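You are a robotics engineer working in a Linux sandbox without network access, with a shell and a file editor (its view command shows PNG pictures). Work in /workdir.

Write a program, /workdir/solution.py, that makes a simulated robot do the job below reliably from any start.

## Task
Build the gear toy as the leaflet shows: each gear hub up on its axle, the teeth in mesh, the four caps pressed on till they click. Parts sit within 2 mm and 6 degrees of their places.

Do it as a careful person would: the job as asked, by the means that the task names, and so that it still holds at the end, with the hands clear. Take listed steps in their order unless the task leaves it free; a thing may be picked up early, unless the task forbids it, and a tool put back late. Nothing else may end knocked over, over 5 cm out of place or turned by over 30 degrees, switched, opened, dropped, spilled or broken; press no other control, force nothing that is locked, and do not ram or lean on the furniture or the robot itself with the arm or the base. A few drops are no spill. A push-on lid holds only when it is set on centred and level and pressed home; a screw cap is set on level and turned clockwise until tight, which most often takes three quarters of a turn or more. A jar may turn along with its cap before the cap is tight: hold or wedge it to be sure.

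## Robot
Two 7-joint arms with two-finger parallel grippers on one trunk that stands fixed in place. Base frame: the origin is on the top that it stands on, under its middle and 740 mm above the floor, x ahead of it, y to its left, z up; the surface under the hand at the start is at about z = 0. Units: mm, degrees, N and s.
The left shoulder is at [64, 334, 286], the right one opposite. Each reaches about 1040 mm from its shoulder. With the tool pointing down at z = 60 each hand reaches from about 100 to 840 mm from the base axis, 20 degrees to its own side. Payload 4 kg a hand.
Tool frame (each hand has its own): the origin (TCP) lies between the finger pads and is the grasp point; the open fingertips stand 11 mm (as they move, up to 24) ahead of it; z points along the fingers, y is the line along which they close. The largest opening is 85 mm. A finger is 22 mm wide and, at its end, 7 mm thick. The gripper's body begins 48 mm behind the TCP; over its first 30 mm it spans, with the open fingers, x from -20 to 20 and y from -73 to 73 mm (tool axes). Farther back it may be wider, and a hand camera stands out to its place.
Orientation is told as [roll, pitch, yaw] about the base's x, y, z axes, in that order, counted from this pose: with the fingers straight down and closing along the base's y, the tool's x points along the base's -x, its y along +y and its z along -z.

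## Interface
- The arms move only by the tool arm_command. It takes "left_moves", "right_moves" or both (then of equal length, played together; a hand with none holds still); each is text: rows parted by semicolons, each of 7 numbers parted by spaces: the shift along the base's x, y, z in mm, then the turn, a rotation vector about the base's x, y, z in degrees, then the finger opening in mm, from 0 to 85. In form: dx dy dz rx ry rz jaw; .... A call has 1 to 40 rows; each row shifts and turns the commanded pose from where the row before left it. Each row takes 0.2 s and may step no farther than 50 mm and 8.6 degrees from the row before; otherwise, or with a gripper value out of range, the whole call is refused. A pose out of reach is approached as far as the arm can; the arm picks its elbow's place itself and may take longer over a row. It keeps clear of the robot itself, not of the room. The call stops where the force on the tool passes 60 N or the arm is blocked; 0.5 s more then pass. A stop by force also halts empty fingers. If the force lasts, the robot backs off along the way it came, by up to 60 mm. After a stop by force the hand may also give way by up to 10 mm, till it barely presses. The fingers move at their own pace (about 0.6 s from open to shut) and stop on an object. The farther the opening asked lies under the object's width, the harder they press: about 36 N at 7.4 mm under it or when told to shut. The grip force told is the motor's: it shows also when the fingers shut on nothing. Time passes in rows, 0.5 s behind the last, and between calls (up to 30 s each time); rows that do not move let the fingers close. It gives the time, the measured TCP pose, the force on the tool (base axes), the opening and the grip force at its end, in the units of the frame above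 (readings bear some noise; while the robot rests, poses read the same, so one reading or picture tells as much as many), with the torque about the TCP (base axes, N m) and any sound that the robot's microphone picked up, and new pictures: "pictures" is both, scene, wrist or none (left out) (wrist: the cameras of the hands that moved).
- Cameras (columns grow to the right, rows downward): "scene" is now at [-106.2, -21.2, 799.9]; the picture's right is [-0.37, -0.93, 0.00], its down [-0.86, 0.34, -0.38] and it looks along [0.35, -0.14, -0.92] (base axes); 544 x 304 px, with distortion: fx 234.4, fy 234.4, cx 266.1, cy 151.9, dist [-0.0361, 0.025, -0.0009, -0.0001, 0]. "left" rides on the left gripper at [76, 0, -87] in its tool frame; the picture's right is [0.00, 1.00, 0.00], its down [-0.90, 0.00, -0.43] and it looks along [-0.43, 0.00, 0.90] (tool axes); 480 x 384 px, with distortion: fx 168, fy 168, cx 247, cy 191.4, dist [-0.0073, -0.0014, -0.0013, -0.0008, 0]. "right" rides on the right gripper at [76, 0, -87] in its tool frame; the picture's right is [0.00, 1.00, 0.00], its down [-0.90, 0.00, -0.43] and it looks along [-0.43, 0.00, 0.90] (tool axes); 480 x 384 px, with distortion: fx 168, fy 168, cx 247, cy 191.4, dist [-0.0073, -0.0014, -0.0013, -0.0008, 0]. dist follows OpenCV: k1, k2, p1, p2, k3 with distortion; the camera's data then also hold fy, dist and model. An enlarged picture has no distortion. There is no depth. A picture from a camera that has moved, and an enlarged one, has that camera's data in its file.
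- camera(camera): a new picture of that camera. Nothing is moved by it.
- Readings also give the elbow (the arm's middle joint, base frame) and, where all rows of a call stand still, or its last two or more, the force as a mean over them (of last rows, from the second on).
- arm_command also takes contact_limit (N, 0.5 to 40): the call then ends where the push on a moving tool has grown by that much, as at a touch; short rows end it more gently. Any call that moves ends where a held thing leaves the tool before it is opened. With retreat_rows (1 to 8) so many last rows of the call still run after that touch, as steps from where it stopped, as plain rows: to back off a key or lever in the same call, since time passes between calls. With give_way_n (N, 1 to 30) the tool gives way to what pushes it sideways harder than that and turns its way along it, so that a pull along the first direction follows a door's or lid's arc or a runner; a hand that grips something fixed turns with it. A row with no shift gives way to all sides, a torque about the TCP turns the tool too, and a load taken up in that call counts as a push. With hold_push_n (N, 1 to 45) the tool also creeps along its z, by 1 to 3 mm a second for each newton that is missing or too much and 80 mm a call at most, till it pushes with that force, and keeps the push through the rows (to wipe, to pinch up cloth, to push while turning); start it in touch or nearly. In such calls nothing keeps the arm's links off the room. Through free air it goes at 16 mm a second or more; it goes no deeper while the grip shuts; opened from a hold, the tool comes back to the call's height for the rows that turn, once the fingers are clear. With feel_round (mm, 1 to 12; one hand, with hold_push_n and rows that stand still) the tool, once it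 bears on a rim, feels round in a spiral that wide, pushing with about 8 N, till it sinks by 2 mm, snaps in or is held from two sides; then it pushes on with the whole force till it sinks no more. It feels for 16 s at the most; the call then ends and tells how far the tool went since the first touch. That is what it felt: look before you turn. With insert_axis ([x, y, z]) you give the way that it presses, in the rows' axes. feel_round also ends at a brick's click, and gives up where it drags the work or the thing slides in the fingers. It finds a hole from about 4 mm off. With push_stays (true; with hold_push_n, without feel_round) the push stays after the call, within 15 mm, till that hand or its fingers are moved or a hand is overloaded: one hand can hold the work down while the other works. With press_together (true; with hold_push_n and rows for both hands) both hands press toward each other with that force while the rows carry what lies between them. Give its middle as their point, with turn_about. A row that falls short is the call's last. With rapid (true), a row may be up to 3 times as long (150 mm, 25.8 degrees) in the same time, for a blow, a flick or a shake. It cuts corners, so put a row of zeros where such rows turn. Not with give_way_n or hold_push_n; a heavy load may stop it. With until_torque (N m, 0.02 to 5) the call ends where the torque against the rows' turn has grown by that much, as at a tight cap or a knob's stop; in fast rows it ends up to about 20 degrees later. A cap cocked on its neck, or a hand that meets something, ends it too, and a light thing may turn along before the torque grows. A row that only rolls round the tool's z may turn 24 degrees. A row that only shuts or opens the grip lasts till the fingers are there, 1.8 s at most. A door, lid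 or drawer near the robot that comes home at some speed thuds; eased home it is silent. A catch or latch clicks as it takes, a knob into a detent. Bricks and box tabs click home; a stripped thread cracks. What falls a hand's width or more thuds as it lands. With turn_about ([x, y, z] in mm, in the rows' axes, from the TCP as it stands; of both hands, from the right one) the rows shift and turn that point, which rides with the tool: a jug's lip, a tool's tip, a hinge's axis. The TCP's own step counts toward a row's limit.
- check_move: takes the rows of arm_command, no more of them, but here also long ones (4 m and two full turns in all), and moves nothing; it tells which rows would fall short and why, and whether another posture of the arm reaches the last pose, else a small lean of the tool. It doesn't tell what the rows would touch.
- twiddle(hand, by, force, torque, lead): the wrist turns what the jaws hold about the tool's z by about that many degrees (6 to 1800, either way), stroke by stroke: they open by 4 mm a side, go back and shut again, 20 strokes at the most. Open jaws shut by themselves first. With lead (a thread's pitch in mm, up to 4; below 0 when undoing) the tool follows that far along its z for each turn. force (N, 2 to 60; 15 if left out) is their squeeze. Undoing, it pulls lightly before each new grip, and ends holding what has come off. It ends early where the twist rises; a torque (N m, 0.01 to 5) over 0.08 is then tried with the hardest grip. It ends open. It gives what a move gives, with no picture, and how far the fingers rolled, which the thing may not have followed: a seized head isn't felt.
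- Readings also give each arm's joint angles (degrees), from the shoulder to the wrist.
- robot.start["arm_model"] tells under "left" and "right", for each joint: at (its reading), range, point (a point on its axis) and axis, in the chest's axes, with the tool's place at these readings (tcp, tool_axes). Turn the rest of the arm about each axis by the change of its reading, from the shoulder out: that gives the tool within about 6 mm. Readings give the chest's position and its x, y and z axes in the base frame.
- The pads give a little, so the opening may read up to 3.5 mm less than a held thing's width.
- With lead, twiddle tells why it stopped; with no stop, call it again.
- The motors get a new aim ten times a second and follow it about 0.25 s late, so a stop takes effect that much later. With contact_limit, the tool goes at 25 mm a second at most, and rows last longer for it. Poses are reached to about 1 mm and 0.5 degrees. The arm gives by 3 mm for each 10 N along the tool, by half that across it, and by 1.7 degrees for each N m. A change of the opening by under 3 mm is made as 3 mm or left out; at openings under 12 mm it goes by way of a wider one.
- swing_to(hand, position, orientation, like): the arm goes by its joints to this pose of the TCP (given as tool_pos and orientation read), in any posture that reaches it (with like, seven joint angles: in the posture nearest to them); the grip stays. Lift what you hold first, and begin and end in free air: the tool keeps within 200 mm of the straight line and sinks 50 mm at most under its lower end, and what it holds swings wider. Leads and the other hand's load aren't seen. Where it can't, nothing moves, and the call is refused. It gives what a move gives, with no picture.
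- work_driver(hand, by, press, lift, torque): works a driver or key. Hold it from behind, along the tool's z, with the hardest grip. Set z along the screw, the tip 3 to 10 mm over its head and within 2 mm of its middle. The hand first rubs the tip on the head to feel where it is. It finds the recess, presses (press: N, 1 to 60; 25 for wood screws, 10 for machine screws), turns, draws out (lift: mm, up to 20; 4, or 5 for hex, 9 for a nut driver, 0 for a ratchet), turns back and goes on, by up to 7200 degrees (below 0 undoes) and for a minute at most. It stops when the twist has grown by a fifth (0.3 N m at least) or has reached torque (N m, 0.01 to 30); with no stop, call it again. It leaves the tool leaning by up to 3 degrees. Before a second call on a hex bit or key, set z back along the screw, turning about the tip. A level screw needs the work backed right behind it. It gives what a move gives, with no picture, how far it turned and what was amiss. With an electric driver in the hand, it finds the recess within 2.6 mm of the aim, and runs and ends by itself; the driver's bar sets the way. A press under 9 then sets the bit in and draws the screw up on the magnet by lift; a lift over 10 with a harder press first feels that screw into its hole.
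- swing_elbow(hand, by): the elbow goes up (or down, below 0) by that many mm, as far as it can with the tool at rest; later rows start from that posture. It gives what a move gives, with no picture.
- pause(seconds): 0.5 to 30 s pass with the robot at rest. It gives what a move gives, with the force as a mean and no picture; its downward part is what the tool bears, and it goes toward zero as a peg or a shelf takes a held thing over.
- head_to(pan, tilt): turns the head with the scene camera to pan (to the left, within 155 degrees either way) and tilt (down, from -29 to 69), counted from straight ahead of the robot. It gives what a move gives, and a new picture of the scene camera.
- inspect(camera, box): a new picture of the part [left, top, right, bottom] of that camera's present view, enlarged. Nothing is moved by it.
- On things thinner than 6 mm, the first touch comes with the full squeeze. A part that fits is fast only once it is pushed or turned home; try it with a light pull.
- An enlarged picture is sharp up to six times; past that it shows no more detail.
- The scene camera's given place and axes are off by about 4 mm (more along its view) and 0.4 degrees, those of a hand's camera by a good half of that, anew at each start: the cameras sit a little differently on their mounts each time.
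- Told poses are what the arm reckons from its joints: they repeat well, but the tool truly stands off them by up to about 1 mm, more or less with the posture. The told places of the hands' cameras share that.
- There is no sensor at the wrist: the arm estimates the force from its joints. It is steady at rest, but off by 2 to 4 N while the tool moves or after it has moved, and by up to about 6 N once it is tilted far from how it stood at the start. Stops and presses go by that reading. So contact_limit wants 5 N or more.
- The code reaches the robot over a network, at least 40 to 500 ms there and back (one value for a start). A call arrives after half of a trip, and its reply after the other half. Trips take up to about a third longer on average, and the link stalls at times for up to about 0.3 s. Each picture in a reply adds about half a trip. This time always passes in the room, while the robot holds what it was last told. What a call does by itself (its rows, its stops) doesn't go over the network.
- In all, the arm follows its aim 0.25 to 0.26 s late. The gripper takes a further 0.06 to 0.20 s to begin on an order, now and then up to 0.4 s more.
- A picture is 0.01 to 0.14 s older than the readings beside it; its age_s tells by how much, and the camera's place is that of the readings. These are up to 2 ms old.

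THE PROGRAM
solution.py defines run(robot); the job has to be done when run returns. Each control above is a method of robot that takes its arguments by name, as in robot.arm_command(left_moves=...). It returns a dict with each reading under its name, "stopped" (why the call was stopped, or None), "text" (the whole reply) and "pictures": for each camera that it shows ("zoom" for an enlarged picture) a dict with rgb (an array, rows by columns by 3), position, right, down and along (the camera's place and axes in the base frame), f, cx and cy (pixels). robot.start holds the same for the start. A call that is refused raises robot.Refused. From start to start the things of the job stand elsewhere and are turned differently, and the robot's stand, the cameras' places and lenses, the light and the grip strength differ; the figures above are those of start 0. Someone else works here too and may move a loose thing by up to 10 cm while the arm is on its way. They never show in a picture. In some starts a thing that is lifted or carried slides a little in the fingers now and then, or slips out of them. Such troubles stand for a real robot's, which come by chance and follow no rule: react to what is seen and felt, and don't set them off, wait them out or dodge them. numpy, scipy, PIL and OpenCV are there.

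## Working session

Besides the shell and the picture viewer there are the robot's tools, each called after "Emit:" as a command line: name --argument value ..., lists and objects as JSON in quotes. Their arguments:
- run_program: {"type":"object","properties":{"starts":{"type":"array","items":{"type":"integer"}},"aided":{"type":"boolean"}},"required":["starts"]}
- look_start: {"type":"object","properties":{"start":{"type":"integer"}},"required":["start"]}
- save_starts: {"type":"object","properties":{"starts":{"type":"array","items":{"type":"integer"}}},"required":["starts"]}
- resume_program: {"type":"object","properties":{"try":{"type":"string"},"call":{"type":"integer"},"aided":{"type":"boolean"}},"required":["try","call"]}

Start 0 reads:
t: 0.0
left_tool_pos: [375.9, -10.7, 339.9]
left_orientation: [0.0, 0.0, 0.0]
left_force: [0.0, 0.0, 0.0]
left_wrist_torque: [0.0, 0.0, 0.0]
left_width: 85.1
left_finger_force: 0.1
left_joint angles: [48.1, 21.1, 1.7, 74.3, -0.6, 84.7, 133.6]
left_elbow: [164.8, 220.9, 678.0]
right_tool_pos: [482.9, -498.4, 247.4]
right_orientation: [0.0, 0.0, 0.0]
right_force: [0.0, 0.0, 0.0]
right_wrist_torque: [0.0, 0.0, 0.0]
right_width: 85.1
right_finger_force: 0.2
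right_joint angles: [5.7, 26.0, 41.3, 90.0, -17.8, 70.8, -141.3]
right_elbow: [248.1, -318.1, 662.0]
chest position: [-0.1, -0.1, 285.7]
chest axes: [[1.0, -0.0002, 0.0], [0.0002, 1.0, 0.0], [0.0, 0.0, 1.0]]
head pan, tilt: [-21.5, 67.6]
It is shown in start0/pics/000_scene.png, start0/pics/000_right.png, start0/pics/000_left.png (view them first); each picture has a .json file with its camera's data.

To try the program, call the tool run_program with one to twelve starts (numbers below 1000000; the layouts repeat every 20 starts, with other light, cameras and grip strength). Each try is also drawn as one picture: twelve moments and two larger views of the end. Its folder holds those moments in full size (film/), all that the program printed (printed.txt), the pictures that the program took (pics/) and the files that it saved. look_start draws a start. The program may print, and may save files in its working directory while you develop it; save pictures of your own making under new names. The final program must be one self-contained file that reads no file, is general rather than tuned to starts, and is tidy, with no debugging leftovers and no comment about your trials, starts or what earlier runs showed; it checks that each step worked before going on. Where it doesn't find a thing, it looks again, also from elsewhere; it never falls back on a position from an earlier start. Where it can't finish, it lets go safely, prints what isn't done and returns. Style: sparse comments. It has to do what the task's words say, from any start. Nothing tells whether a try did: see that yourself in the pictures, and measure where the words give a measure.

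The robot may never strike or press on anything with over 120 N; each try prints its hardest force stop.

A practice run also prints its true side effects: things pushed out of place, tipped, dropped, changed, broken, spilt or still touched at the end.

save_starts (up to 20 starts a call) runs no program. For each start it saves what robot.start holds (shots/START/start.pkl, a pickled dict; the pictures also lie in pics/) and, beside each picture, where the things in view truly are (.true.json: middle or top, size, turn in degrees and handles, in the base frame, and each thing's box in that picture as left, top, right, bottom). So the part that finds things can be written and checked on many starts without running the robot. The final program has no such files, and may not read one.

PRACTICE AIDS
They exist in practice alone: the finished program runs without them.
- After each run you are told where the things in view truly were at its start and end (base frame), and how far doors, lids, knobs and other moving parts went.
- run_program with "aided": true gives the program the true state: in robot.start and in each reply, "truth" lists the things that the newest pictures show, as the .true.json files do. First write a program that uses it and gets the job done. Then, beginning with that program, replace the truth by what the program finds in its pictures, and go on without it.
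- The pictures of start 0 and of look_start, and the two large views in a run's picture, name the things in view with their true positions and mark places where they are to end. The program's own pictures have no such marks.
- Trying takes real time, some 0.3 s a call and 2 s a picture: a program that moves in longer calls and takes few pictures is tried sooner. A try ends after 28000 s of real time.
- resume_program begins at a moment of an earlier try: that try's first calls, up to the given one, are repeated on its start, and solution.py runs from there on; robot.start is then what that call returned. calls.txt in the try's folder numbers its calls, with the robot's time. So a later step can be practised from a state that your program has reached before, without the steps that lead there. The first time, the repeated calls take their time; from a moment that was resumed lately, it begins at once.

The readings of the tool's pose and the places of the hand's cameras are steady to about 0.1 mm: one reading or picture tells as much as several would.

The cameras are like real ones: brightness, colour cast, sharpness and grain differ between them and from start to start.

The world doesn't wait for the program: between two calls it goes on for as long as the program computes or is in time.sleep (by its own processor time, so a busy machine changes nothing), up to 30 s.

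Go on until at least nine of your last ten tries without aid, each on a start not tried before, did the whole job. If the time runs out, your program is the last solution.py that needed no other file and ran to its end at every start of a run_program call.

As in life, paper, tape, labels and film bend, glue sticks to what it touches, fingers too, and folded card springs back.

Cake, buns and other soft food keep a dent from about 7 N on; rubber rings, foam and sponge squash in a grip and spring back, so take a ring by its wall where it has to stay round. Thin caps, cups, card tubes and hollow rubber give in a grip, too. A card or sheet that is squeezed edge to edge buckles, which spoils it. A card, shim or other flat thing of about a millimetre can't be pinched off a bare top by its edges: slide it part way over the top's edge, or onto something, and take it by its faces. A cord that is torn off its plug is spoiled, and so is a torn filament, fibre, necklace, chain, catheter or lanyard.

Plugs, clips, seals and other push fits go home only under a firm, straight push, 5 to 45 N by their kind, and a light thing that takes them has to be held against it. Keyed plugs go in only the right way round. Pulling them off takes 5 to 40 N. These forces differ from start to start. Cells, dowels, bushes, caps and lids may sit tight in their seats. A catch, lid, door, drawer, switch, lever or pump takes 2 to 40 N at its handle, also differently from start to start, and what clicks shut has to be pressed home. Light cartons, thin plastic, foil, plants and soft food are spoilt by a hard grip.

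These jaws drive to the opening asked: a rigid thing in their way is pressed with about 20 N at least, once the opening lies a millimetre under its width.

```bash
cd /workdir; ls -laR . | head -50; cat start0/pics/*.json; nproc; python3 -V
```

```text
.:
total 16
drwxr-xr-x  4 agent agent 4096 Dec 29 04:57 .
drwxr-xr-x 22 root  root  4096 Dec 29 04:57 ..
drwxr-xr-x  2 agent agent 4096 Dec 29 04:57 pics
drwxr-xr-x  3 agent agent 4096 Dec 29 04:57 start0

./pics:
total 8
drwxr-xr-x 2 agent agent 4096 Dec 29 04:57 .
drwxr-xr-x 4 agent agent 4096 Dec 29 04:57 ..

./start0:
total 12
drwxr-xr-x 3 agent agent 4096 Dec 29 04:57 .
drwxr-xr-x 4 agent agent 4096 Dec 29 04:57 ..
drwxr-xr-x 2 agent agent 4096 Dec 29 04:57 pics

./start0/pics:
total 808
drwxr-xr-x 2 agent agent   4096 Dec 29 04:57 .
drwxr-xr-x 3 agent agent   4096 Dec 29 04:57 ..
-rw-r--r-- 1 agent agent    274 Jan  1  1970 000_left.json
-rw-r--r-- 1 agent agent 287274 Jan  1  1970 000_left.png
-rw-r--r-- 1 agent agent    273 Jan  1  1970 000_right.json
-rw-r--r-- 1 agent agent 227938 Jan  1  1970 000_right.png
-rw-r--r-- 1 agent agent    275 Jan  1  1970 000_scene.json
-rw-r--r-- 1 agent agent 284741 Jan  1  1970 000_scene.png
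{"position": [299.5, -11.6, 427.4], "right": [0.0001, 1.0, -0.0006], "down": [0.9024, 0.0002, 0.4308], "along": [0.4308, -0.0006, -0.9024], "f": 168.0, "cx": 247.0, "cy": 191.4, "fy": 168.0, "dist": [-0.0073, -0.0014, -0.0013, -0.0008, 0], "model": "radial", "age_s": 0.029}{"position": [406.4, -497.9, 335.1], "right": [0.0004, 1.0, -0.0008], "down": [0.9025, -0.0, 0.4308], "along": [0.4308, -0.0008, -0.9025], "f": 168.0, "cx": 247.0, "cy": 191.4, "fy": 168.0, "dist": [-0.0073, -0.0014, -0.0013, -0.0008, 0], "model": "radial", "age_s": 0.053}{"position": [-106.2, -21.2, 799.9], "right": [-0.3666, -0.9304, 0.0], "down": [-0.8603, 0.339, -0.3807], "along": [0.3542, -0.1395, -0.9247], "f": 234.4, "cx": 266.1, "cy": 151.9, "fy": 234.4, "dist": [-0.0361, 0.025, -0.0009, -0.0001, 0], "model": "radial", "age_s": 0.032}2
Python 3.13.15
```

View /workdir/start0/pics/000_scene.png

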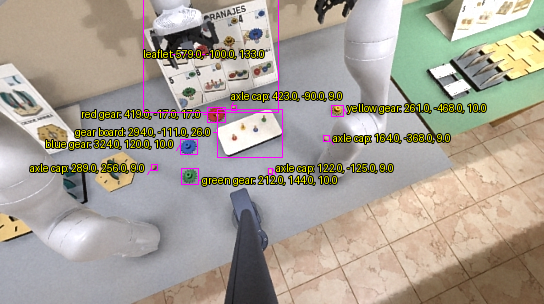

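View /workdir/start0/pics/000_right.png

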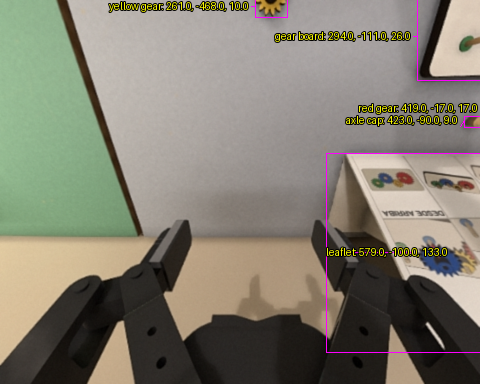

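View /workdir/start0/pics/000_left.png

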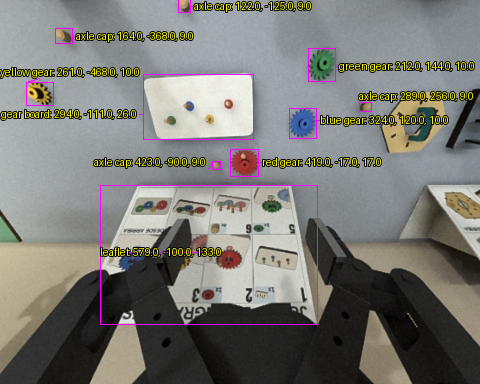

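Emit:
save_starts --starts '[0,1,2,3,4,5,6,7,8,9,10,11,12,13,14,15,16,17,18,19]'

```text
shots/0: start.pkl, pics/000_scene.true.json, pics/000_right.true.json, pics/000_left.true.json
shots/1: start.pkl, pics/000_scene.true.json, pics/000_right.true.json, pics/000_left.true.json
shots/2: start.pkl, pics/000_scene.true.json, pics/000_right.true.json, pics/000_left.true.json
shots/3: start.pkl, pics/000_scene.true.json, pics/000_right.true.json, pics/000_left.true.json
shots/4: start.pkl, pics/000_scene.true.json, pics/000_right.true.json, pics/000_left.true.json
shots/5: start.pkl, pics/000_scene.true.json, pics/000_right.true.json, pics/000_left.true.json
shots/6: start.pkl, pics/000_scene.true.json, pics/000_right.true.json, pics/000_left.true.json
shots/7: start.pkl, pics/000_scene.true.json, pics/000_right.true.json, pics/000_left.true.json
shots/8: start.pkl, pics/000_scene.true.json, pics/000_right.true.json, pics/000_left.true.json
shots/9: start.pkl, pics/000_scene.true.json, pics/000_right.true.json, pics/000_left.true.json
shots/10: start.pkl, pics/000_scene.true.json, pics/000_right.true.json, pics/000_left.true.json
shots/11: start.pkl, pics/000_scene.true.json, pics/000_right.true.json, pics/000_left.true.json
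shots/12: start.pkl, pics/000_scene.true.json, pics/000_right.true.json, pics/000_left.true.json
shots/13: start.pkl, pics/000_scene.true.json, pics/000_right.true.json, pics/000_left.true.json
shots/14: start.pkl, pics/000_scene.true.json, pics/000_right.true.json, pics/000_left.true.json
shots/15: start.pkl, pics/000_scene.true.json, pics/000_right.true.json, pics/000_left.true.json
shots/16: start.pkl, pics/000_scene.true.json, pics/000_right.true.json, pics/000_left.true.json
shots/17: start.pkl, pics/000_scene.true.json, pics/000_right.true.json, pics/000_left.true.json
shots/18: start.pkl, pics/000_scene.true.json, pics/000_right.true.json, pics/000_left.true.json
shots/19: start.pkl, pics/000_scene.true.json, pics/000_right.true.json, pics/000_left.true.json
```

Emit:
look_start --start 1

```text
t: 0.0
left_tool_pos: [492.4, 230.8, 304.9]
left_orientation: [0.0, 0.0, -0.1]
left_force: [0.0, 0.0, 0.0]
left_wrist_torque: [0.0, 0.0, 0.0]
left_width: 85.1
left_finger_force: 0.0
left_joint angles: [-27.3, 34.6, -70.4, 82.3, 32.5, 85.5, 137.9]
left_elbow: [264.0, 446.2, 635.9]
right_tool_pos: [432.4, -155.0, 330.7]
right_orientation: [0.1, 0.0, 0.0]
right_force: [0.0, 0.0, 0.0]
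right_wrist_torque: [0.0, 0.0, 0.0]
right_width: 85.1
right_finger_force: 0.1
right_joint angles: [-5.8, 18.8, -42.9, 84.8, 12.7, 81.4, 142.5]
right_elbow: [190.0, -349.9, 686.0]
chest position: [-0.1, 0.2, 285.8]
chest axes: [[1.0, 0.0, 0.0], [0.0, 1.0, 0.0], [0.0, 0.0, 1.0]]
head pan, tilt: [21.0, 57.8]
pictures: runs/002_start1/pics/000_scene.png, runs/002_start1/pics/000_right.png, runs/002_start1/pics/000_left.png
```

```bash
cd /workdir; ls -R shots/0 runs; cat shots/0/pics/000_scene.true.json; echo; cat shots/0/pics/000_left.true.json; python3 -c "
import pickle
d=pickle.load(open('shots/0/start.pkl','rb'))
for k,v in d.items():
    if k=='pictures':
        for c,p in v.items(): print(c,{a:(b if a!='rgb' else b.shape) for a,b in p.items()})
    else: print(k,':',v)
"; pip list 2>/dev/null
```

```text
runs:
002_start1

runs/002_start1:
pics

runs/002_start1/pics:
000_left.json
000_left.png
000_right.json
000_right.png
000_scene.json
000_scene.png

shots/0:
pics
start.pkl

shots/0/pics:
000_left.json
000_left.png
000_left.true.json
000_right.json
000_right.png
000_right.true.json
000_scene.json
000_scene.png
000_scene.true.json
{"time_s": 0.0, "things": [{"name": "gear board", "centre": [294.0, -111.0, 26.0], "size": [225.0, 120.0, 52.0], "yaw": -87.0, "tilt": 0, "foot_top_z": [0.0, 52.0], "box": [217, 109, 282, 157]}, {"name": "red gear", "centre": [419.0, -17.0, 17.0], "size": [72.0, 71.0, 33.0], "yaw": -172.0, "tilt": 0, "foot_top_z": [0.0, 33.0], "box": [207, 107, 225, 122]}, {"name": "yellow gear", "centre": [261.0, -468.0, 10.0], "size": [44.0, 45.0, 20.0], "yaw": 150.0, "tilt": 0, "foot_top_z": [0.0, 20.0], "box": [331, 105, 343, 116]}, {"name": "blue gear", "centre": [324.0, 120.0, 10.0], "size": [63.0, 63.0, 20.0], "yaw": -165.0, "tilt": 0, "foot_top_z":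 [0.0, 20.0], "box": [180, 139, 197, 154]}, {"name": "green gear", "centre": [212.0, 144.0, 10.0], "size": [54.0, 54.0, 20.0], "yaw": -110.0, "tilt": 0, "foot_top_z": [0.0, 20.0], "box": [181, 168, 198, 184]}, {"name": "axle cap", "centre": [289.0, 256.0, 9.0], "size": [17.0, 17.0, 17.0], "yaw": -174.0, "tilt": 0, "foot_top_z": [0.0, 17.0], "box": [151, 164, 157, 170]}, {"name": "axle cap", "centre": [423.0, -90.0, 9.0], "size": [17.0, 17.0, 17.0], "yaw": -97.0, "tilt": 0, "foot_top_z": [0.0, 17.0], "box": [231, 105, 236, 110]}, {"name": "axle cap", "centre": [164.0, -368.0, 9.0], "size": [17.0, 17.0, 17.0], "yaw": 70.0, "tilt": 0, "foot_top_z": [0.0, 17.0], "box": [323, 135, 329, 141]}, {"name": "axle cap", "centre": [122.0, -125.0, 9.0], "size": [17.0, 17.0, 17.0], "yaw": -82.0, "tilt": 0, "foot_top_z": [0.0, 17.0], "box": [268, 168, 272, 174]}, {"name": "leaflet", "centre": [579.0, -100.0, 133.0], "size": [420.0, 193.0, 265.0], "yaw": -90.0, "tilt": 0, "foot_top_z": [0.0, 265.0], "box": [143, -3, 278, 112]}]}
{"time_s": 0.0, "things": [{"name": "gear board", "centre": [294.0, -111.0, 26.0], "size": [225.0, 120.0, 52.0], "yaw": -87.0, "tilt": 0, "foot_top_z": [0.0, 52.0], "box": [143, 74, 253, 139]}, {"name": "red gear", "centre": [419.0, -17.0, 17.0], "size": [72.0, 71.0, 33.0], "yaw": -172.0, "tilt": 0, "foot_top_z": [0.0, 33.0], "box": [230, 149, 258, 176]}, {"name": "yellow gear", "centre": [261.0, -468.0, 10.0], "size": [44.0, 45.0, 20.0], "yaw": 150.0, "tilt": 0, "foot_top_z": [0.0, 20.0], "box": [26, 82, 53, 105]}, {"name": "blue gear", "centre": [324.0, 120.0, 10.0], "size": [63.0, 63.0, 20.0], "yaw": -165.0, "tilt": 0, "foot_top_z": [0.0, 20.0], "box": [289, 108, 316, 138]}, {"name": "green gear", "centre": [212.0, 144.0, 10.0], "size": [54.0, 54.0, 20.0], "yaw":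 -110.0, "tilt": 0, "foot_top_z": [0.0, 20.0], "box": [308, 48, 335, 81]}, {"name": "axle cap", "centre": [289.0, 256.0, 9.0], "size": [17.0, 17.0, 17.0], "yaw": -174.0, "tilt": 0, "foot_top_z": [0.0, 17.0], "box": [359, 102, 371, 111]}, {"name": "axle cap", "centre": [423.0, -90.0, 9.0], "size": [17.0, 17.0, 17.0], "yaw": -97.0, "tilt": 0, "foot_top_z": [0.0, 17.0], "box": [212, 161, 220, 169]}, {"name": "axle cap", "centre": [164.0, -368.0, 9.0], "size": [17.0, 17.0, 17.0], "yaw": 70.0, "tilt": 0, "foot_top_z": [0.0, 17.0], "box": [55, 28, 72, 43]}, {"name": "axle cap", "centre": [122.0, -125.0, 9.0], "size": [17.0, 17.0, 17.0], "yaw": -82.0, "tilt": 0, "foot_top_z": [0.0, 17.0], "box": [178, -5, 190, 12]}, {"name": "leaflet", "centre": [579.0, -100.0, 133.0], "size": [420.0, 193.0, 265.0], "yaw": -90.0, "tilt": 0, "foot_top_z": [0.0, 265.0], "box": [100, 185, 317, 324]}]}stopped : None
text : t: 0.0
left_tool_pos: [375.9, -10.7, 339.9]
left_orientation: [0.0, 0.0, 0.0]
left_force: [0.0, 0.0, 0.0]
left_wrist_torque: [0.0, 0.0, 0.0]
left_width: 85.1
left_finger_force: 0.1
left_joint angles: [48.1, 21.1, 1.7, 74.3, -0.6, 84.7, 133.6]
left_elbow: [164.8, 220.9, 678.0]
right_tool_pos: [482.9, -498.4, 247.4]
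right_orientation: [0.0, 0.0, 0.0]
right_force: [0.0, 0.0, 0.0]
right_wrist_torque: [0.0, 0.0, 0.0]
right_width: 85.1
right_finger_force: 0.2
right_joint angles: [5.7, 26.0, 41.3, 90.0, -17.8, 70.8, -141.3]
right_elbow: [248.1, -318.1, 662.0]
chest position: [-0.1, -0.1, 285.7]
chest axes: [[1.0, -0.0002, 0.0], [0.0002, 1.0, 0.0], [0.0, 0.0, 1.0]]
head pan, tilt: [-21.5, 67.6]
t : 0.0
left_tool_pos : [375.9, -10.7, 339.9]
left_orientation : [0.0, 0.0, 0.0]
left_force : [0.0, 0.0, 0.0]
left_wrist_torque : [0.0, 0.0, 0.0]
left_width : 85.1
left_finger_force : 0.1
left_joint angles : [48.1, 21.1, 1.7, 74.3, -0.6, 84.7, 133.6]
left_elbow : [164.8, 220.9, 678.0]
right_tool_pos : [482.9, -498.4, 247.4]
right_orientation : [0.0, 0.0, 0.0]
right_force : [0.0, 0.0, 0.0]
right_wrist_torque : [0.0, 0.0, 0.0]
right_width : 85.1
right_finger_force : 0.2
right_joint angles : [5.7, 26.0, 41.3, 90.0, -17.8, 70.8, -141.3]
right_elbow : [248.1, -318.1, 662.0]
chest position : [-0.1, -0.1, 285.7]
chest axes : [[1.0, -0.0002, 0.0], [0.0002, 1.0, 0.0], [0.0, 0.0, 1.0]]
head pan, tilt : [-21.5, 67.6]
scene {'position': array([-106.2,  -21.2,  799.9]), 'right': array([-0.3666, -0.9304,  0.    ]), 'down': array([-0.8603,  0.339 , -0.3807]), 'along': array([ 0.3542, -0.1395, -0.9247]), 'f': 234.4, 'cx': 266.1, 'cy': 151.9, 'fy': 234.4, 'dist': array([-0.0361,  0.025 , -0.0009, -0.0001,  0.    ]), 'model': 'radial', 'age_s': 0.032, 'rgb': (304, 544, 3)}
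right {'position': array([ 406.4, -497.9,  335.1]), 'right': array([ 4.e-04,  1.e+00, -8.e-04]), 'down': array([ 0.9025, -0.    ,  0.4308]), 'along': array([ 4.308e-01, -8.000e-04, -9.025e-01]), 'f': 168.0, 'cx': 247.0, 'cy': 191.4, 'fy': 168.0, 'dist': array([-0.0073, -0.0014, -0.0013, -0.0008,  0.    ]), 'model': 'radial', 'age_s': 0.053, 'rgb': (384, 480, 3)}
left {'position': array([299.5, -11.6, 427.4]), 'right': array([ 1.e-04,  1.e+00, -6.e-04]), 'down': array([9.024e-01, 2.000e-04, 4.308e-01]), 'along': array([ 4.308e-01, -6.000e-04, -9.024e-01]), 'f': 168.0, 'cx': 247.0, 'cy': 191.4, 'fy': 168.0, 'dist': array([-0.0073, -0.0014, -0.0013, -0.0008,  0.    ]), 'model': 'radial', 'age_s': 0.029, 'rgb': (384, 480, 3)}
arm_model : {'left': {'at': [48.07, 21.05, 1.67, 74.26, -0.62, 84.67, 133.56], 'range': [[-175.0, 175.0], [-126.0, 126.0], [-175.0, 175.0], [2.0, 145.0], [-175.0, 175.0], [-117.0, 117.0], [-175.0, 175.0]], 'point': [[60.0, 330.0, -128.3], [64.0, 333.6, 0.0], [119.2, 281.6, 196.4], [165.1, 221.0, 392.6], [303.4, 66.2, 373.3], [376.0, -10.4, 363.5], [375.9, -10.6, 196.1]], 'axis': [[0.0, 0.0, -1.0], [0.744, 0.6682, 0.0], [0.24, -0.2672, 0.9333], [0.7255, 0.6882, 0.0105], [0.686, -0.7218, -0.0924], [0.7248, 0.6889, -0.0002], [0.0002, -0.0006, -1.0]], 'slides': [False, False, False, False, False, False, False], 'tcp': [375.9, -10.7, 54.0], 'tool_axes': [[-1.0, 0.0003, -0.0002], [0.0003, 1.0, -0.0006], [0.0002, -0.0006, -1.0]]}, 'right': {'at': [5.71, 25.96, 41.34, 90.04, -17.83, 70.75, -141.35], 'range': [[-175.0, 175.0], [-126.0, 126.0], [-175.0, 175.0], [2.0, 145.0], [-175.0, 175.0], [-117.0, 117.0], [-175.0, 175.0]], 'point': [[60.0, -330.0, -128.3], [60.5, -335.3, 0.0], [152.8, -332.5, 189.2], [247.7, -318.2, 376.5], [404.7, -436.1, 306.0], [482.9, -498.4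, 271.1], [483.0, -498.3, 103.7]], 'axis': [[0.0, 0.0, 1.0], [-0.0995, 0.995, 0.0], [-0.4356, -0.0436, -0.8991], [0.5161, 0.8062, -0.2891], [-0.7372, 0.59, 0.3293], [0.6249, 0.7807, 0.0001], [-0.0003, 0.0002, 1.0]], 'slides': [False, False, False, False, False, False, False], 'tcp': [483.1, -498.3, -38.4], 'tool_axes': [[-1.0, 0.0003, -0.0003], [0.0003, 1.0, -0.0002], [0.0003, -0.0002, -1.0]]}}
```

View /workdir/runs/002_start1/pics/000_scene.png

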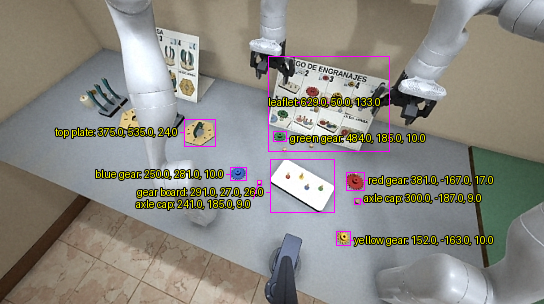

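```bash
cd /workdir; cat > truth.py <<'E'
import json,glob,pickle
def truth(s):
    out=[]
    for c in ['scene','left','right']:
        for t in json.load(open(f'shots/{s}/pics/000_{c}.true.json'))['things']:
            if not any(o['name']==t['name'] and o['centre']==t['centre'] for o in out): out.append(t)
    return out
if __name__=='__main__':
  for s in range(20):
    d=pickle.load(open(f'shots/{s}/start.pkl','rb'))
    print('==',s,d['left_tool_pos'],d['right_tool_pos'],d['head pan, tilt'],d['pictures']['scene']['position'], d['pictures']['scene']['f'], d['pictures']['left']['f'])
    print('  '+'; '.join(f"{t['name']} {[int(x) for x in t['centre']]} {[int(x) for x in t['size']] if t['name'] not in('axle cap',) else ''} y{int(t['yaw'])}"+(f" tilt{t['tilt']}" if t['tilt'] else '') for t in truth(s)))
E
python3 truth.py
python3 -c "
from PIL import Image
import pickle
for k in range(2):
  M=Image.new('RGB',(544*3,304*4))
  for i in range(10):
    s=k*10+i
    d=pickle.load(open(f'shots/{s}/start.pkl','rb'))
    M.paste(Image.fromarray(d['pictures']['scene']['rgb']),(i%3*544,i//3*304))
  M.save(f'pics/m{k}.png')
"
```

```text
== 0 [375.9, -10.7, 339.9] [482.9, -498.4, 247.4] [-21.5, 67.6] [-106.2  -21.2  799.9] 234.4 168.0
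  gear board [294, -111, 26] [225, 120, 52] y-87; red gear [419, -17, 17] [72, 71, 33] y-172; yellow gear [261, -468, 10] [44, 45, 20] y150; blue gear [324, 120, 10] [63, 63, 20] y-165; green gear [212, 144, 10] [54, 54, 20] y-110; axle cap [289, 256, 9]  y-174; axle cap [423, -90, 9]  y-97; axle cap [164, -368, 9]  y70; axle cap [122, -125, 9]  y-82; leaflet [579, -100, 133] [420, 193, 265] y-90
== 1 [492.4, 230.8, 304.9] [432.4, -155.0, 330.7] [21.0, 57.8] [-94.9  25.  810.9] 223.5 168.0
  gear board [291, 27, 26] [225, 120, 52] y-103; red gear [381, -167, 17] [72, 71, 33] y22; yellow gear [152, -163, 10] [44, 45, 20] y114; blue gear [250, 281, 10] [63, 63, 20] y-66; green gear [484, 185, 10] [54, 54, 20] y75; axle cap [422, 142, 9]  y1; axle cap [241, 185, 9]  y128; axle cap [484, 39, 9]  y-177; axle cap [300, -187, 9]  y88; leaflet [629, 50, 133] [420, 193, 265] y-90; top plate [375, 535, 24] [152, 132, 48] y-86
== 2 [502.5, 374.5, 327.9] [536.8, -85.8, 276.1] [16.0, 56.6] [-91.6  19.6 812.5] 232.1 168.0
  gear board [280, 51, 26] [225, 120, 52] y-177; red gear [197, -237, 17] [72, 71, 33] y-108; yellow gear [308, -208, 10] [44, 45, 20] y-49; blue gear [251, 251, 10] [63, 63, 20] y-15; green gear [382, 261, 10] [54, 54, 20] y53; axle cap [481, 305, 9]  y165; axle cap [383, 406, 9]  y140; axle cap [393, -300, 9]  y-7; axle cap [307, -73, 9]  y43; leaflet [550, -37, 133] [420, 193, 265] y-90; top plate [325, 535, 24] [152, 132, 48] y-86; lantern rib [360, 673, 75] [41, 6, 137] y-90; lantern rib [315, 673, 75] [41, 6, 137] y-90
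== 3 [429.2, 165.8, 278.7] [507.2, -310.8, 267.4] [15.4, 60.0] [-95.2  17.9 808.2] 235.9 168.0
  gear board [215, -42, 26] [225, 120, 52] y124; red gear [381, -197, 17] [72, 71, 33] y177; yellow gear [258, -231, 10] [44, 45, 20] y43; blue gear [402, 95, 10] [63, 63, 20] y124; green gear [275, 218, 10] [54, 54, 20] y-123; axle cap [144, 131, 9]  y-167; axle cap [174, 172, 9]  y0; axle cap [412, -10, 9]  y-68; axle cap [461, -263, 9]  y134; leaflet [573, 23, 133] [420, 193, 265] y-90; top plate [325, 485, 24] [152, 132, 48] y-86
== 4 [468.3, 274.2, 305.2] [430.4, -162.6, 280.0] [-15.0, 66.6] [-102.9  -15.3  801. ] 224.1 168.0
  gear board [330, 67, 26] [225, 120, 52] y179; red gear [415, -122, 17] [72, 71, 33] y-25; yellow gear [214, -329, 10] [44, 45, 20] y-66; blue gear [261, 220, 10] [63, 63, 20] y69; green gear [470, 355, 10] [54, 54, 20] y3; axle cap [488, -46, 9]  y29; axle cap [338, 211, 9]  y21; axle cap [422, -228, 9]  y-101; axle cap [356, -286, 9]  y73; leaflet [620, 43, 133] [420, 193, 265] y-89; top plate [375, 535, 24] [152, 132, 48] y-86
== 5 [477.7, 259.2, 316.7] [430.8, -163.3, 250.4] [6.3, 61.5] [-94.9   7.2 806.6] 202.6 168.0
  gear board [220, 140, 26] [225, 120, 52] y179; red gear [423, -306, 17] [72, 71, 33] y-53; yellow gear [14, -136, 10] [44, 45, 20] y-47; blue gear [223, -3, 10] [63, 63, 20] y65; green gear [325, -26, 10] [54, 54, 20] y175; axle cap [263, 353, 9]  y-6; axle cap [250, 269, 9]  y-180; axle cap [285, -172, 9]  y-131; axle cap [139, -317, 9]  y2; leaflet [529, 40, 133] [420, 193, 265] y-91; top plate [275, 485, 24] [152, 132, 48] y-86
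== 6 [426.9, 171.5, 297.1] [427.0, -170.5, 297.8] [0.8, 61.9] [-94.9   0.9 806.2] 235.7 168.0
  gear board [249, -30, 26] [225, 120, 52] y-8; red gear [453, -58, 17] [72, 71, 33] y149; yellow gear [477, -163, 10] [44, 45, 20] y131; blue gear [551, 276, 10] [63, 63, 20] y102; green gear [431, 125, 10] [54, 54, 20] y-148; axle cap [453, 231, 9]  y-54; axle cap [386, 307, 9]  y40; axle cap [295, -361, 9]  y51; axle cap [322, -274, 9]  y-36; leaflet [629, -50, 133] [420, 193, 265] y-90; top plate [375, 435, 24] [152, 132, 48] y-86
== 7 [461.9, 286.1, 267.7] [445.1, -115.1, 286.9] [12.2, 52.4] [-86.2  16.  817.8] 216.1 168.0
  gear board [366, 103, 26] [225, 120, 52] y-91; red gear [229, -46, 17] [72, 71, 33] y178; yellow gear [492, -161, 10] [44, 45, 20] y-145; blue gear [235, 173, 10] [63, 63, 20] y94; green gear [336, 309, 10] [54, 54, 20] y-170; axle cap [384, 443, 9]  y85; axle cap [229, 294, 9]  y-78; axle cap [488, 156, 9]  y114; axle cap [330, -205, 9]  y-91; leaflet [629, 100, 133] [420, 193, 265] y-90; top plate [375, 585, 24] [152, 132, 48] y-86
== 8 [485.6, 244.8, 307.2] [428.9, -166.6, 317.6] [-3.5, 66.4] [-100.7   -3.6  801.2] 259.1 168.0
  gear board [179, 75, 26] [225, 120, 52] y-65; red gear [394, 9, 17] [72, 71, 33] y123; yellow gear [392, -126, 10] [44, 45, 20] y163; blue gear [266, 288, 10] [63, 63, 20] y19; green gear [373, 144, 10] [54, 54, 20] y-118; axle cap [117, 264, 9]  y-70; axle cap [385, 269, 9]  y55; axle cap [364, -380, 9]  y-34; axle cap [245, -262, 9]  y-114; leaflet [579, -4, 133] [420, 193, 265] y-90; top plate [325, 485, 24] [152, 132, 48] y-86
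== 9 [407.0, 213.2, 316.1] [432.9, -155.2, 262.8] [3.4, 65.4] [-99.4   3.6 802.3] 248.3 168.0
  gear board [201, 61, 26] [225, 120, 52] y32; red gear [441, -173, 17] [72, 71, 33] y-116; yellow gear [311, -125, 10] [44, 45, 20] y-117; blue gear [495, 345, 10] [63, 63, 20] y104; green gear [465, 59, 10] [54, 54, 20] y-84; axle cap [432, 231, 9]  y-171; axle cap [392, 126, 9]  y-15; axle cap [350, -213, 9]  y-100; axle cap [182, -133, 9]  y-114; leaflet [631, 65, 133] [420, 193, 265] y-91; top plate [375, 535, 24] [152, 132, 48] y-86
== 10 [440.8, 129.2, 345.0] [518.7, -277.8, 247.1] [-0.3, 68.8] [-1.037e+02 -3.000e-01  7.988e+02] 187.1 168.0
  gear board [286, 81, 26] [225, 120, 52] y71; red gear [137, -150, 17] [72, 71, 33] y-104; yellow gear [196, -265, 10] [44, 45, 20] y118; blue gear [235, 279, 10] [63, 63, 20] y-76; green gear [431, -33, 10] [54, 54, 20] y-89; axle cap [462, 65, 9]  y-106; axle cap [362, 274, 9]  y167; axle cap [343, -184, 9]  y-44; axle cap [354, -244, 9]  y60; leaflet [598, 142, 133] [420, 193, 265] y-90
== 11 [498.0, 304.6, 260.8] [445.1, -116.5, 283.6] [4.6, 63.2] [-96.8   5.2 804.6] 188.5 168.0
  gear board [330, 26, 26] [225, 120, 52] y-95; red gear [370, -351, 17] [72, 71, 33] y21; yellow gear [162, 141, 10] [44, 45, 20] y-148; blue gear [297, 348, 10] [63, 63, 20] y-41; green gear [459, -10, 10] [54, 54, 20] y-35; axle cap [350, 271, 9]  y-100; axle cap [433, 266, 9]  y-17; axle cap [230, 146, 9]  y12; axle cap [227, -122, 9]  y93; leaflet [624, 74, 133] [420, 193, 265] y-92; top plate [375, 535, 24] [152, 132, 48] y-86; lantern rib [410, 673, 75] [41, 6, 137] y-90; lantern rib [365, 673, 75] [41, 6, 137] y-90; lantern rib [320, 673, 75] [41, 6, 137] y-90
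== 12 [406.2, 215.9, 287.7] [452.9, -77.8, 344.8] [24.3, 68.8] [-108.6   23.2  798.8] 258.1 168.0
  gear board [235, -50, 26] [225, 120, 52] y-90; red gear [361, -16, 17] [72, 71, 33] y-36; yellow gear [337, -215, 10] [44, 45, 20] y-57; blue gear [45, 135, 10] [63, 63, 20] y-67; green gear [313, 175, 10] [54, 54, 20] y-44; axle cap [388, 92, 9]  y-12; axle cap [173, 327, 9]  y86; axle cap [99, -50, 9]  y179; axle cap [122, 18, 9]  y-37; leaflet [529, -50, 133] [420, 193, 265] y-90; top plate [275, 435, 24] [152, 132, 48] y-86; lantern rib [310, 573, 75] [41, 6, 137] y-90; lantern rib [265, 573, 75] [41, 6, 137] y-90
== 13 [434.4, 149.6, 303.8] [476.1, -263.0, 297.0] [22.2, 66.5] [-105.2   22.4  801.1] 188.1 168.0
  gear board [301, -17, 26] [225, 120, 52] y-85; red gear [394, -208, 17] [72, 71, 33] y-113; yellow gear [211, -285, 10] [44, 45, 20] y132; blue gear [374, 289, 10] [63, 63, 20] y-161; green gear [193, 204, 10] [54, 54, 20] y-10; axle cap [330, 209, 9]  y60; axle cap [444, 37, 9]  y143; axle cap [284, -324, 9]  y46; leaflet [630, -35, 133] [420, 193, 265] y-91; top plate [375, 435, 24] [152, 132, 48] y-86
== 14 [382.0, 256.1, 342.0] [451.6, -85.6, 272.3] [-1.1, 68.8] [-103.6   -1.   798.8] 200.9 168.0
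  gear board [349, 15, 26] [225, 120, 52] y1; red gear [94, -214, 17] [72, 71, 33] y54; yellow gear [244, -119, 10] [44, 45, 20] y109; blue gear [149, 58, 10] [63, 63, 20] y27; green gear [240, 270, 10] [54, 54, 20] y21; axle cap [274, 187, 9]  y146; axle cap [193, 406, 9]  y126; axle cap [118, -136, 9]  y-138; axle cap [364, -228, 9]  y121; leaflet [579, 0, 133] [420, 193, 265] y-90; top plate [325, 485, 24] [152, 132, 48] y-86
== 15 [462.6, 285.7, 244.5] [437.9, -140.7, 320.6] [-8.8, 66.2] [-101.    -9.   801.4] 224.1 168.0
  gear board [214, 128, 26] [225, 120, 52] y-163; red gear [258, -140, 17] [72, 71, 33] y90; yellow gear [202, -26, 10] [44, 45, 20] y-114; blue gear [415, 132, 10] [63, 63, 20] y144; green gear [373, -52, 10] [54, 54, 20] y-152; axle cap [224, 252, 9]  y89; axle cap [423, 264, 9]  y54; axle cap [431, 18, 9]  y-75; axle cap [139, -311, 9]  y20; leaflet [579, -50, 133] [420, 193, 265] y-90; top plate [325, 435, 24] [152, 132, 48] y-86; lantern rib [360, 573, 75] [41, 6, 137] y-90; lantern rib [315, 573, 75] [41, 6, 137] y-90; lantern rib [270, 573, 75] [41, 6, 137] y-90
== 16 [527.1, 449.4, 301.8] [373.3, -46.2, 304.0] [15.6, 67.5] [-104.1   15.7  800.1] 217.7 168.0
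  gear board [278, 54, 26] [225, 120, 52] y-88; red gear [148, -17, 17] [72, 71, 33] y-101; yellow gear [84, 104, 10] [44, 45, 20] y108; blue gear [93, 219, 10] [63, 63, 20] y137; green gear [259, 341, 10] [54, 54, 20] y133; axle cap [284, 247, 9]  y31; axle cap [389, 24, 9]  y132; axle cap [143, 128, 9]  y1; axle cap [233, -197, 9]  y94; leaflet [529, 50, 133] [420, 193, 265] y-90; lantern rib [310, 673, 75] [41, 6, 137] y-90; top plate [275, 535, 24] [152, 132, 48] y-86; lantern rib [265, 673, 75] [41, 6, 137] y-90; lantern rib [220, 673, 75] [41, 6, 137] y-90
== 17 [408.3, 211.6, 339.0] [496.3, -222.4, 276.9] [6.4, 62.0] [-95.5   7.3 806. ] 185.6 168.0
  gear board [284, 24, 26] [225, 120, 52] y179; red gear [380, -117, 17] [72, 71, 33] y21; yellow gear [224, -115, 10] [44, 45, 20] y-97; blue gear [463, 26, 10] [63, 63, 20] y-133; green gear [396, 183, 10] [54, 54, 20] y-75; axle cap [284, 131, 9]  y-127; axle cap [315, 289, 9]  y-56; axle cap [354, -221, 9]  y-32; axle cap [455, -278, 9]  y-30; leaflet [626, -32, 133] [420, 193, 265] y-90; top plate [375, 435, 24] [152, 132, 48] y-86; lantern rib [410, 573, 75] [41, 6, 137] y-90; lantern rib [365, 573, 75] [41, 6, 137] y-90
== 18 [485.5, 242.4, 302.0] [366.9, -83.9, 346.5] [2.7, 67.2] [-101.6    2.7  800.4] 204.3 168.0
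  gear board [128, 0, 26] [225, 120, 52] y92; red gear [347, -132, 17] [72, 71, 33] y28; yellow gear [303, 35, 10] [44, 45, 20] y177; blue gear [299, 136, 10] [63, 63, 20] y-39; green gear [106, 204, 10] [54, 54, 20] y14; axle cap [405, 3, 9]  y24; axle cap [171, 178, 9]  y-52; axle cap [115, -210, 9]  y118; axle cap [287, -241, 9]  y128; leaflet [529, 50, 133] [420, 193, 265] y-90
== 19 [419.3, 494.6, 311.0] [374.6, -30.8, 301.3] [-10.8, 68.8] [-104.7  -10.5  798.8] 192.4 168.0
  gear board [407, 162, 26] [225, 120, 52] y87; red gear [467, -54, 17] [72, 71, 33] y-141; yellow gear [112, -61, 10] [44, 45, 20] y-82; blue gear [194, 304, 10] [63, 63, 20] y-136; green gear [468, 397, 10] [54, 54, 20] y41; axle cap [361, 429, 9]  y16; axle cap [265, 190, 9]  y71; axle cap [190, -151, 9]  y67; axle cap [344, 14, 9]  y-156; top plate [375, 585, 24] [152, 132, 48] y-86; lantern rib [410, 723, 75] [41, 6, 137] y-90; lantern rib [365, 723, 75] [41, 6, 137] y-90; lantern rib [320, 723, 75] [41, 6, 137] y-90; leaflet [629, 100, 133] [420, 193, 265] y-90
```

View /workdir/pics/m0.png

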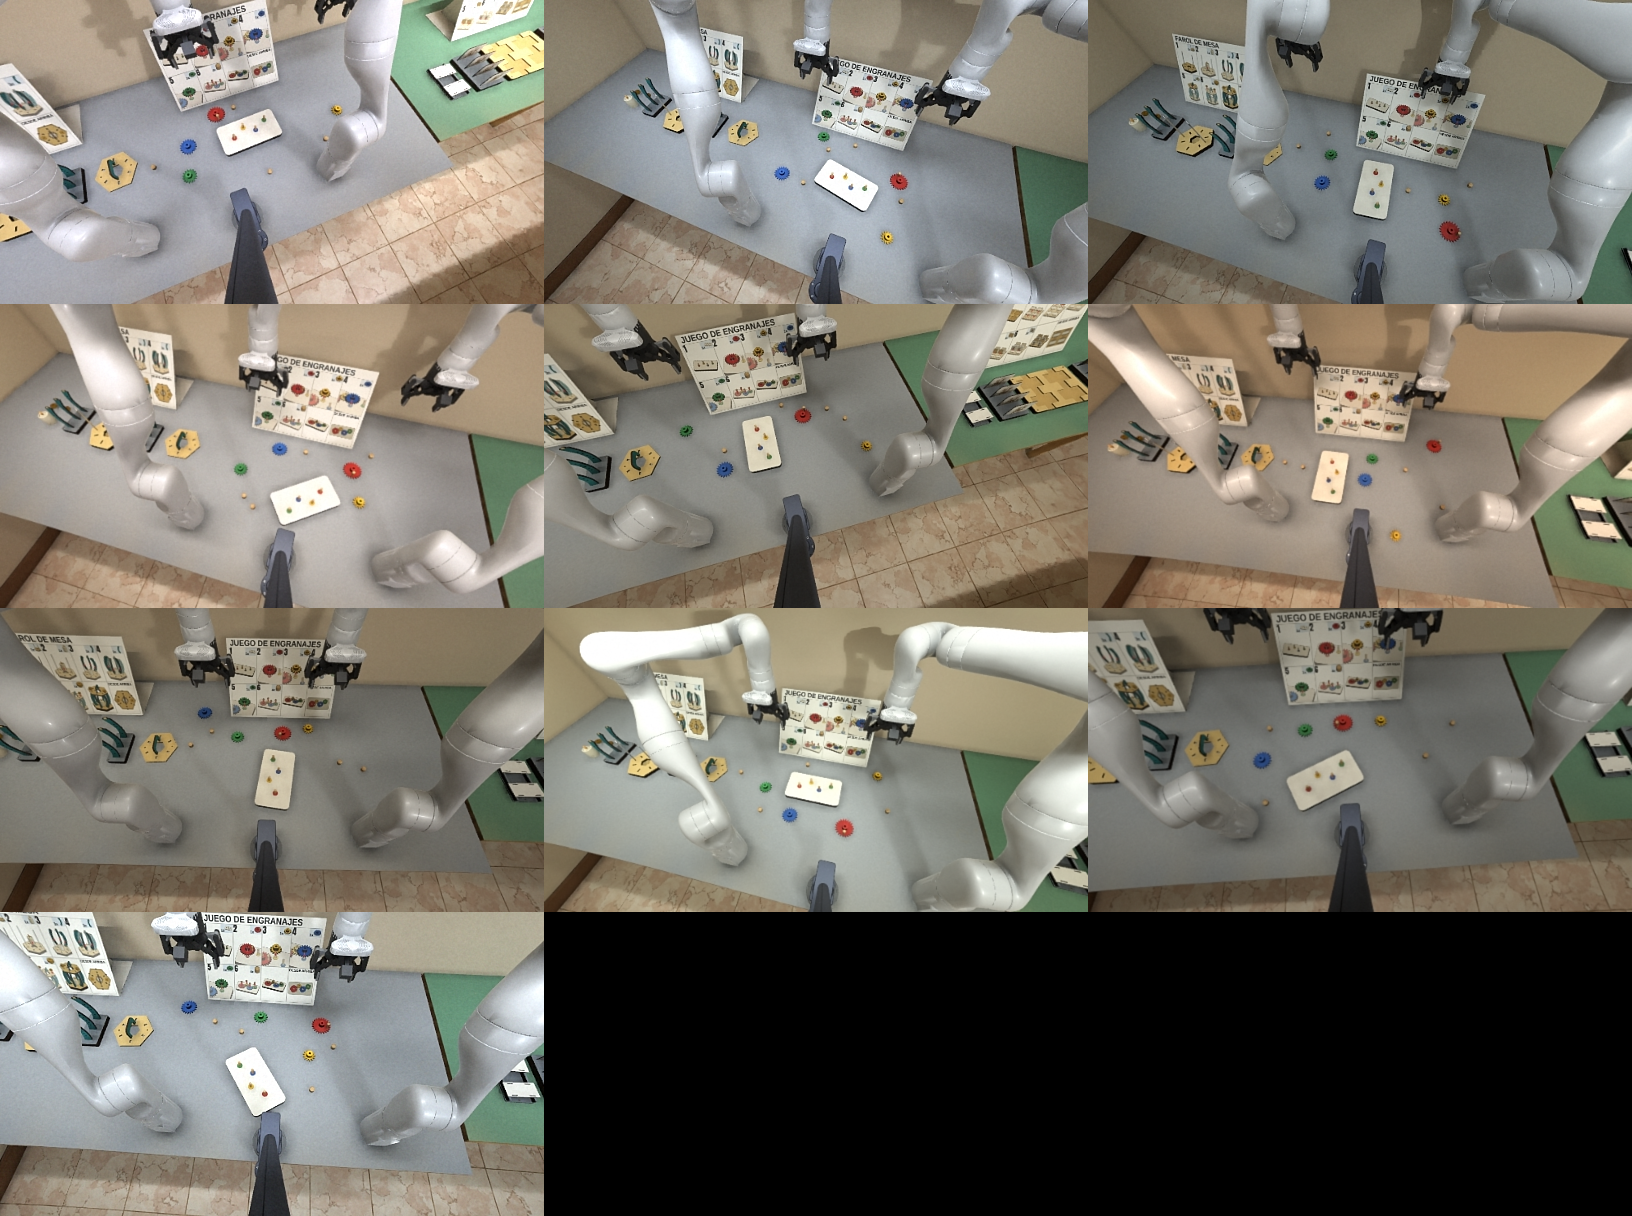

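View /workdir/pics/m1.png

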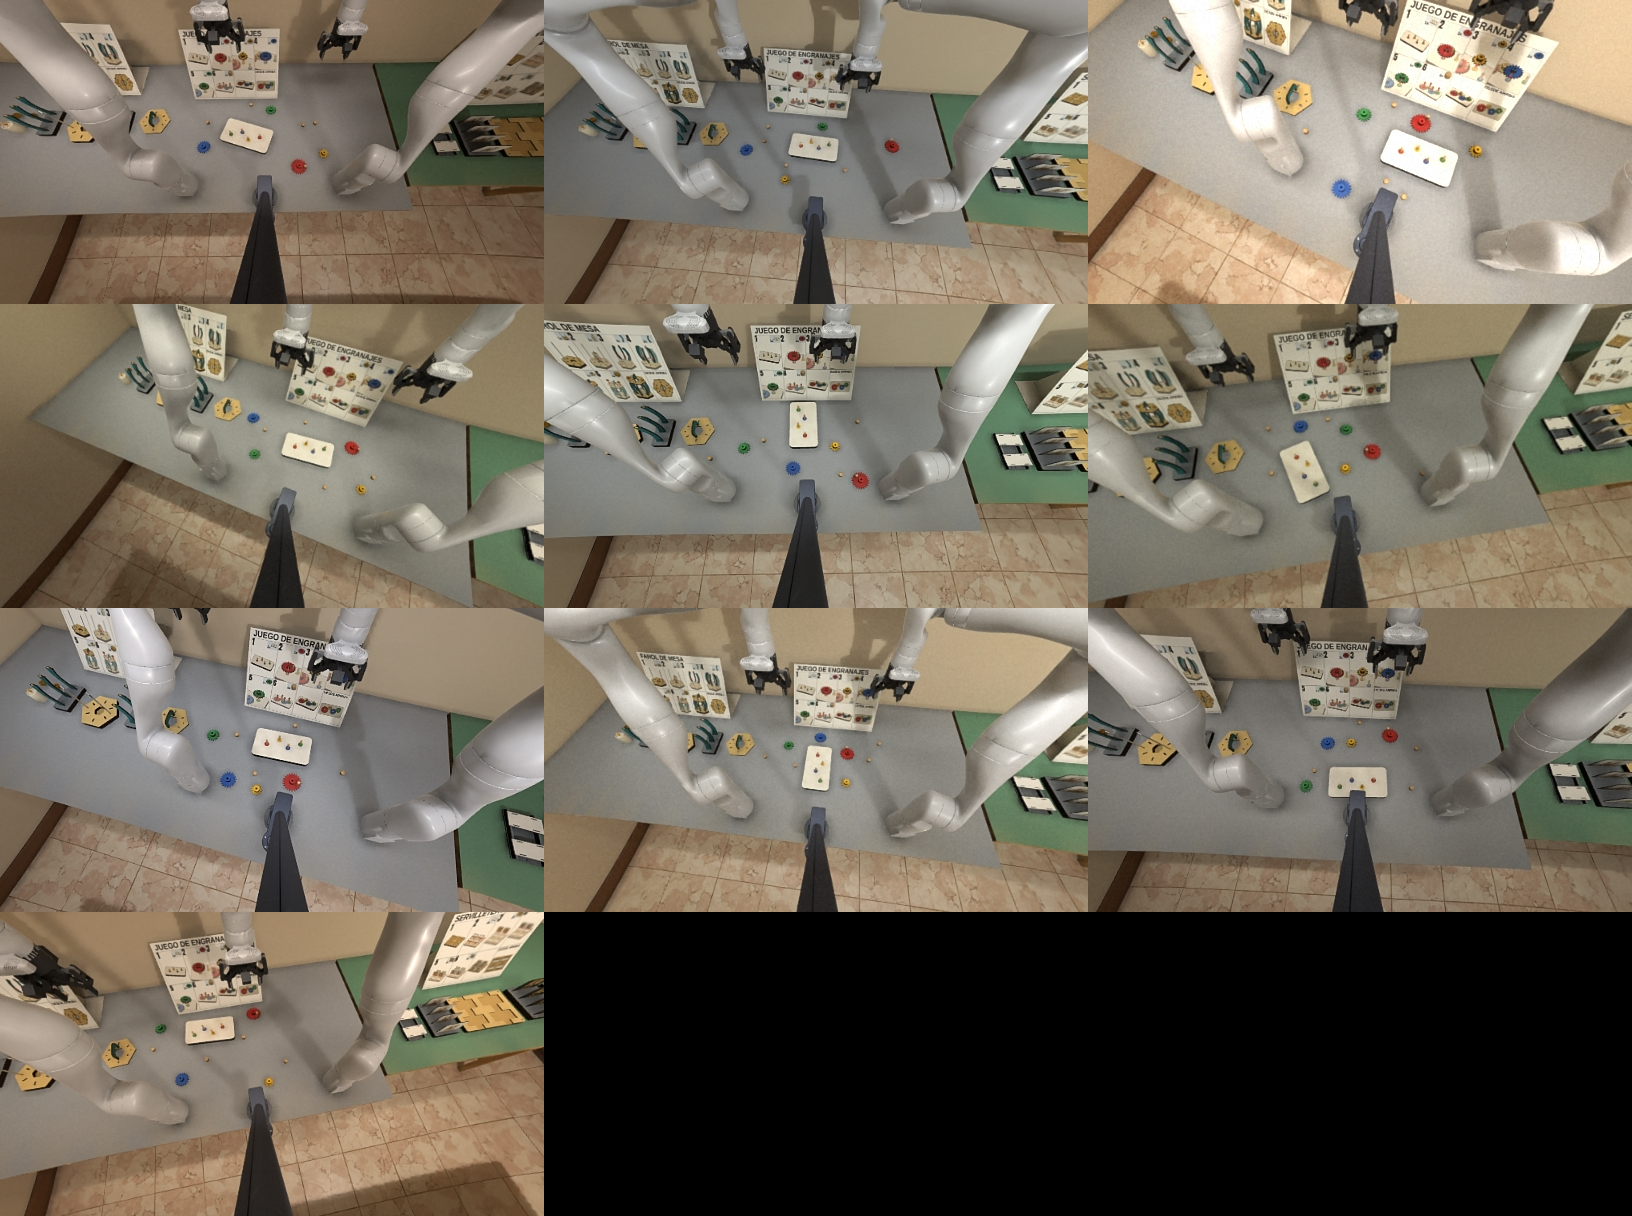

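```bash
cd /workdir; cat > solution.py <<'E'
import numpy as np, pickle
from scipy.spatial.transform import Rotation as Rot
def mv(robot, st, hand, p, jaw=85, pictures='none'):
    d=np.array(p)-np.array(st[hand+'_tool_pos']); n=int(np.ceil(np.linalg.norm(d)/45))+1
    rows=';'.join(f"{d[0]/n} {d[1]/n} {d[2]/n} 0 0 0 {jaw}" for _ in range(n))
    return robot.arm_command(**{hand+'_moves':rows}, pictures=pictures)
def run(robot):
    st=robot.start
    print(dir(robot))
    print(st['truth'])
    st=mv(robot,st,'left',[300,250,300])
    print(st['text'])
    r=robot.inspect(camera='scene',box=[140,0,285,115]); print(r['text']); print({k:v for k,v in r['pictures']['zoom'].items() if k!='rgb'}, r['pictures']['zoom']['rgb'].shape)
    r=robot.inspect(camera='scene',box=[160,50,230,115])
    r=robot.inspect(camera='scene',box=[215,40,285,105])
    r=robot.inspect(camera='scene',box=[205,100,295,160])
    st=mv(robot,st,'left',[340,-100,200],pictures='wrist')
    r=robot.inspect(camera='left',box=[150,60,340,210]); print(r['text']); print({k:v for k,v in r['pictures']['zoom'].items() if k!='rgb'}, r['pictures']['zoom']['rgb'].shape)
    r=robot.inspect(camera='left',box=[100,200,380,384])
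    st=mv(robot,st,'left',[330,-110,100],pictures='wrist')
    r=robot.inspect(camera='left',box=[150,60,340,210])
    st=mv(robot,st,'left',[330,-17,100])
    st=mv(robot,st,'left',[419,-17,70],pictures='wrist')
    r=robot.inspect(camera='left',box=[180,120,320,240])
    st=mv(robot,st,'left',[289,256,70])
    st=mv(robot,st,'left',[289,256,40],pictures='wrist')
    r=robot.inspect(camera='left',box=[207,160,287,240])
    print(r['truth'])
E
```

```text
(no output)
```

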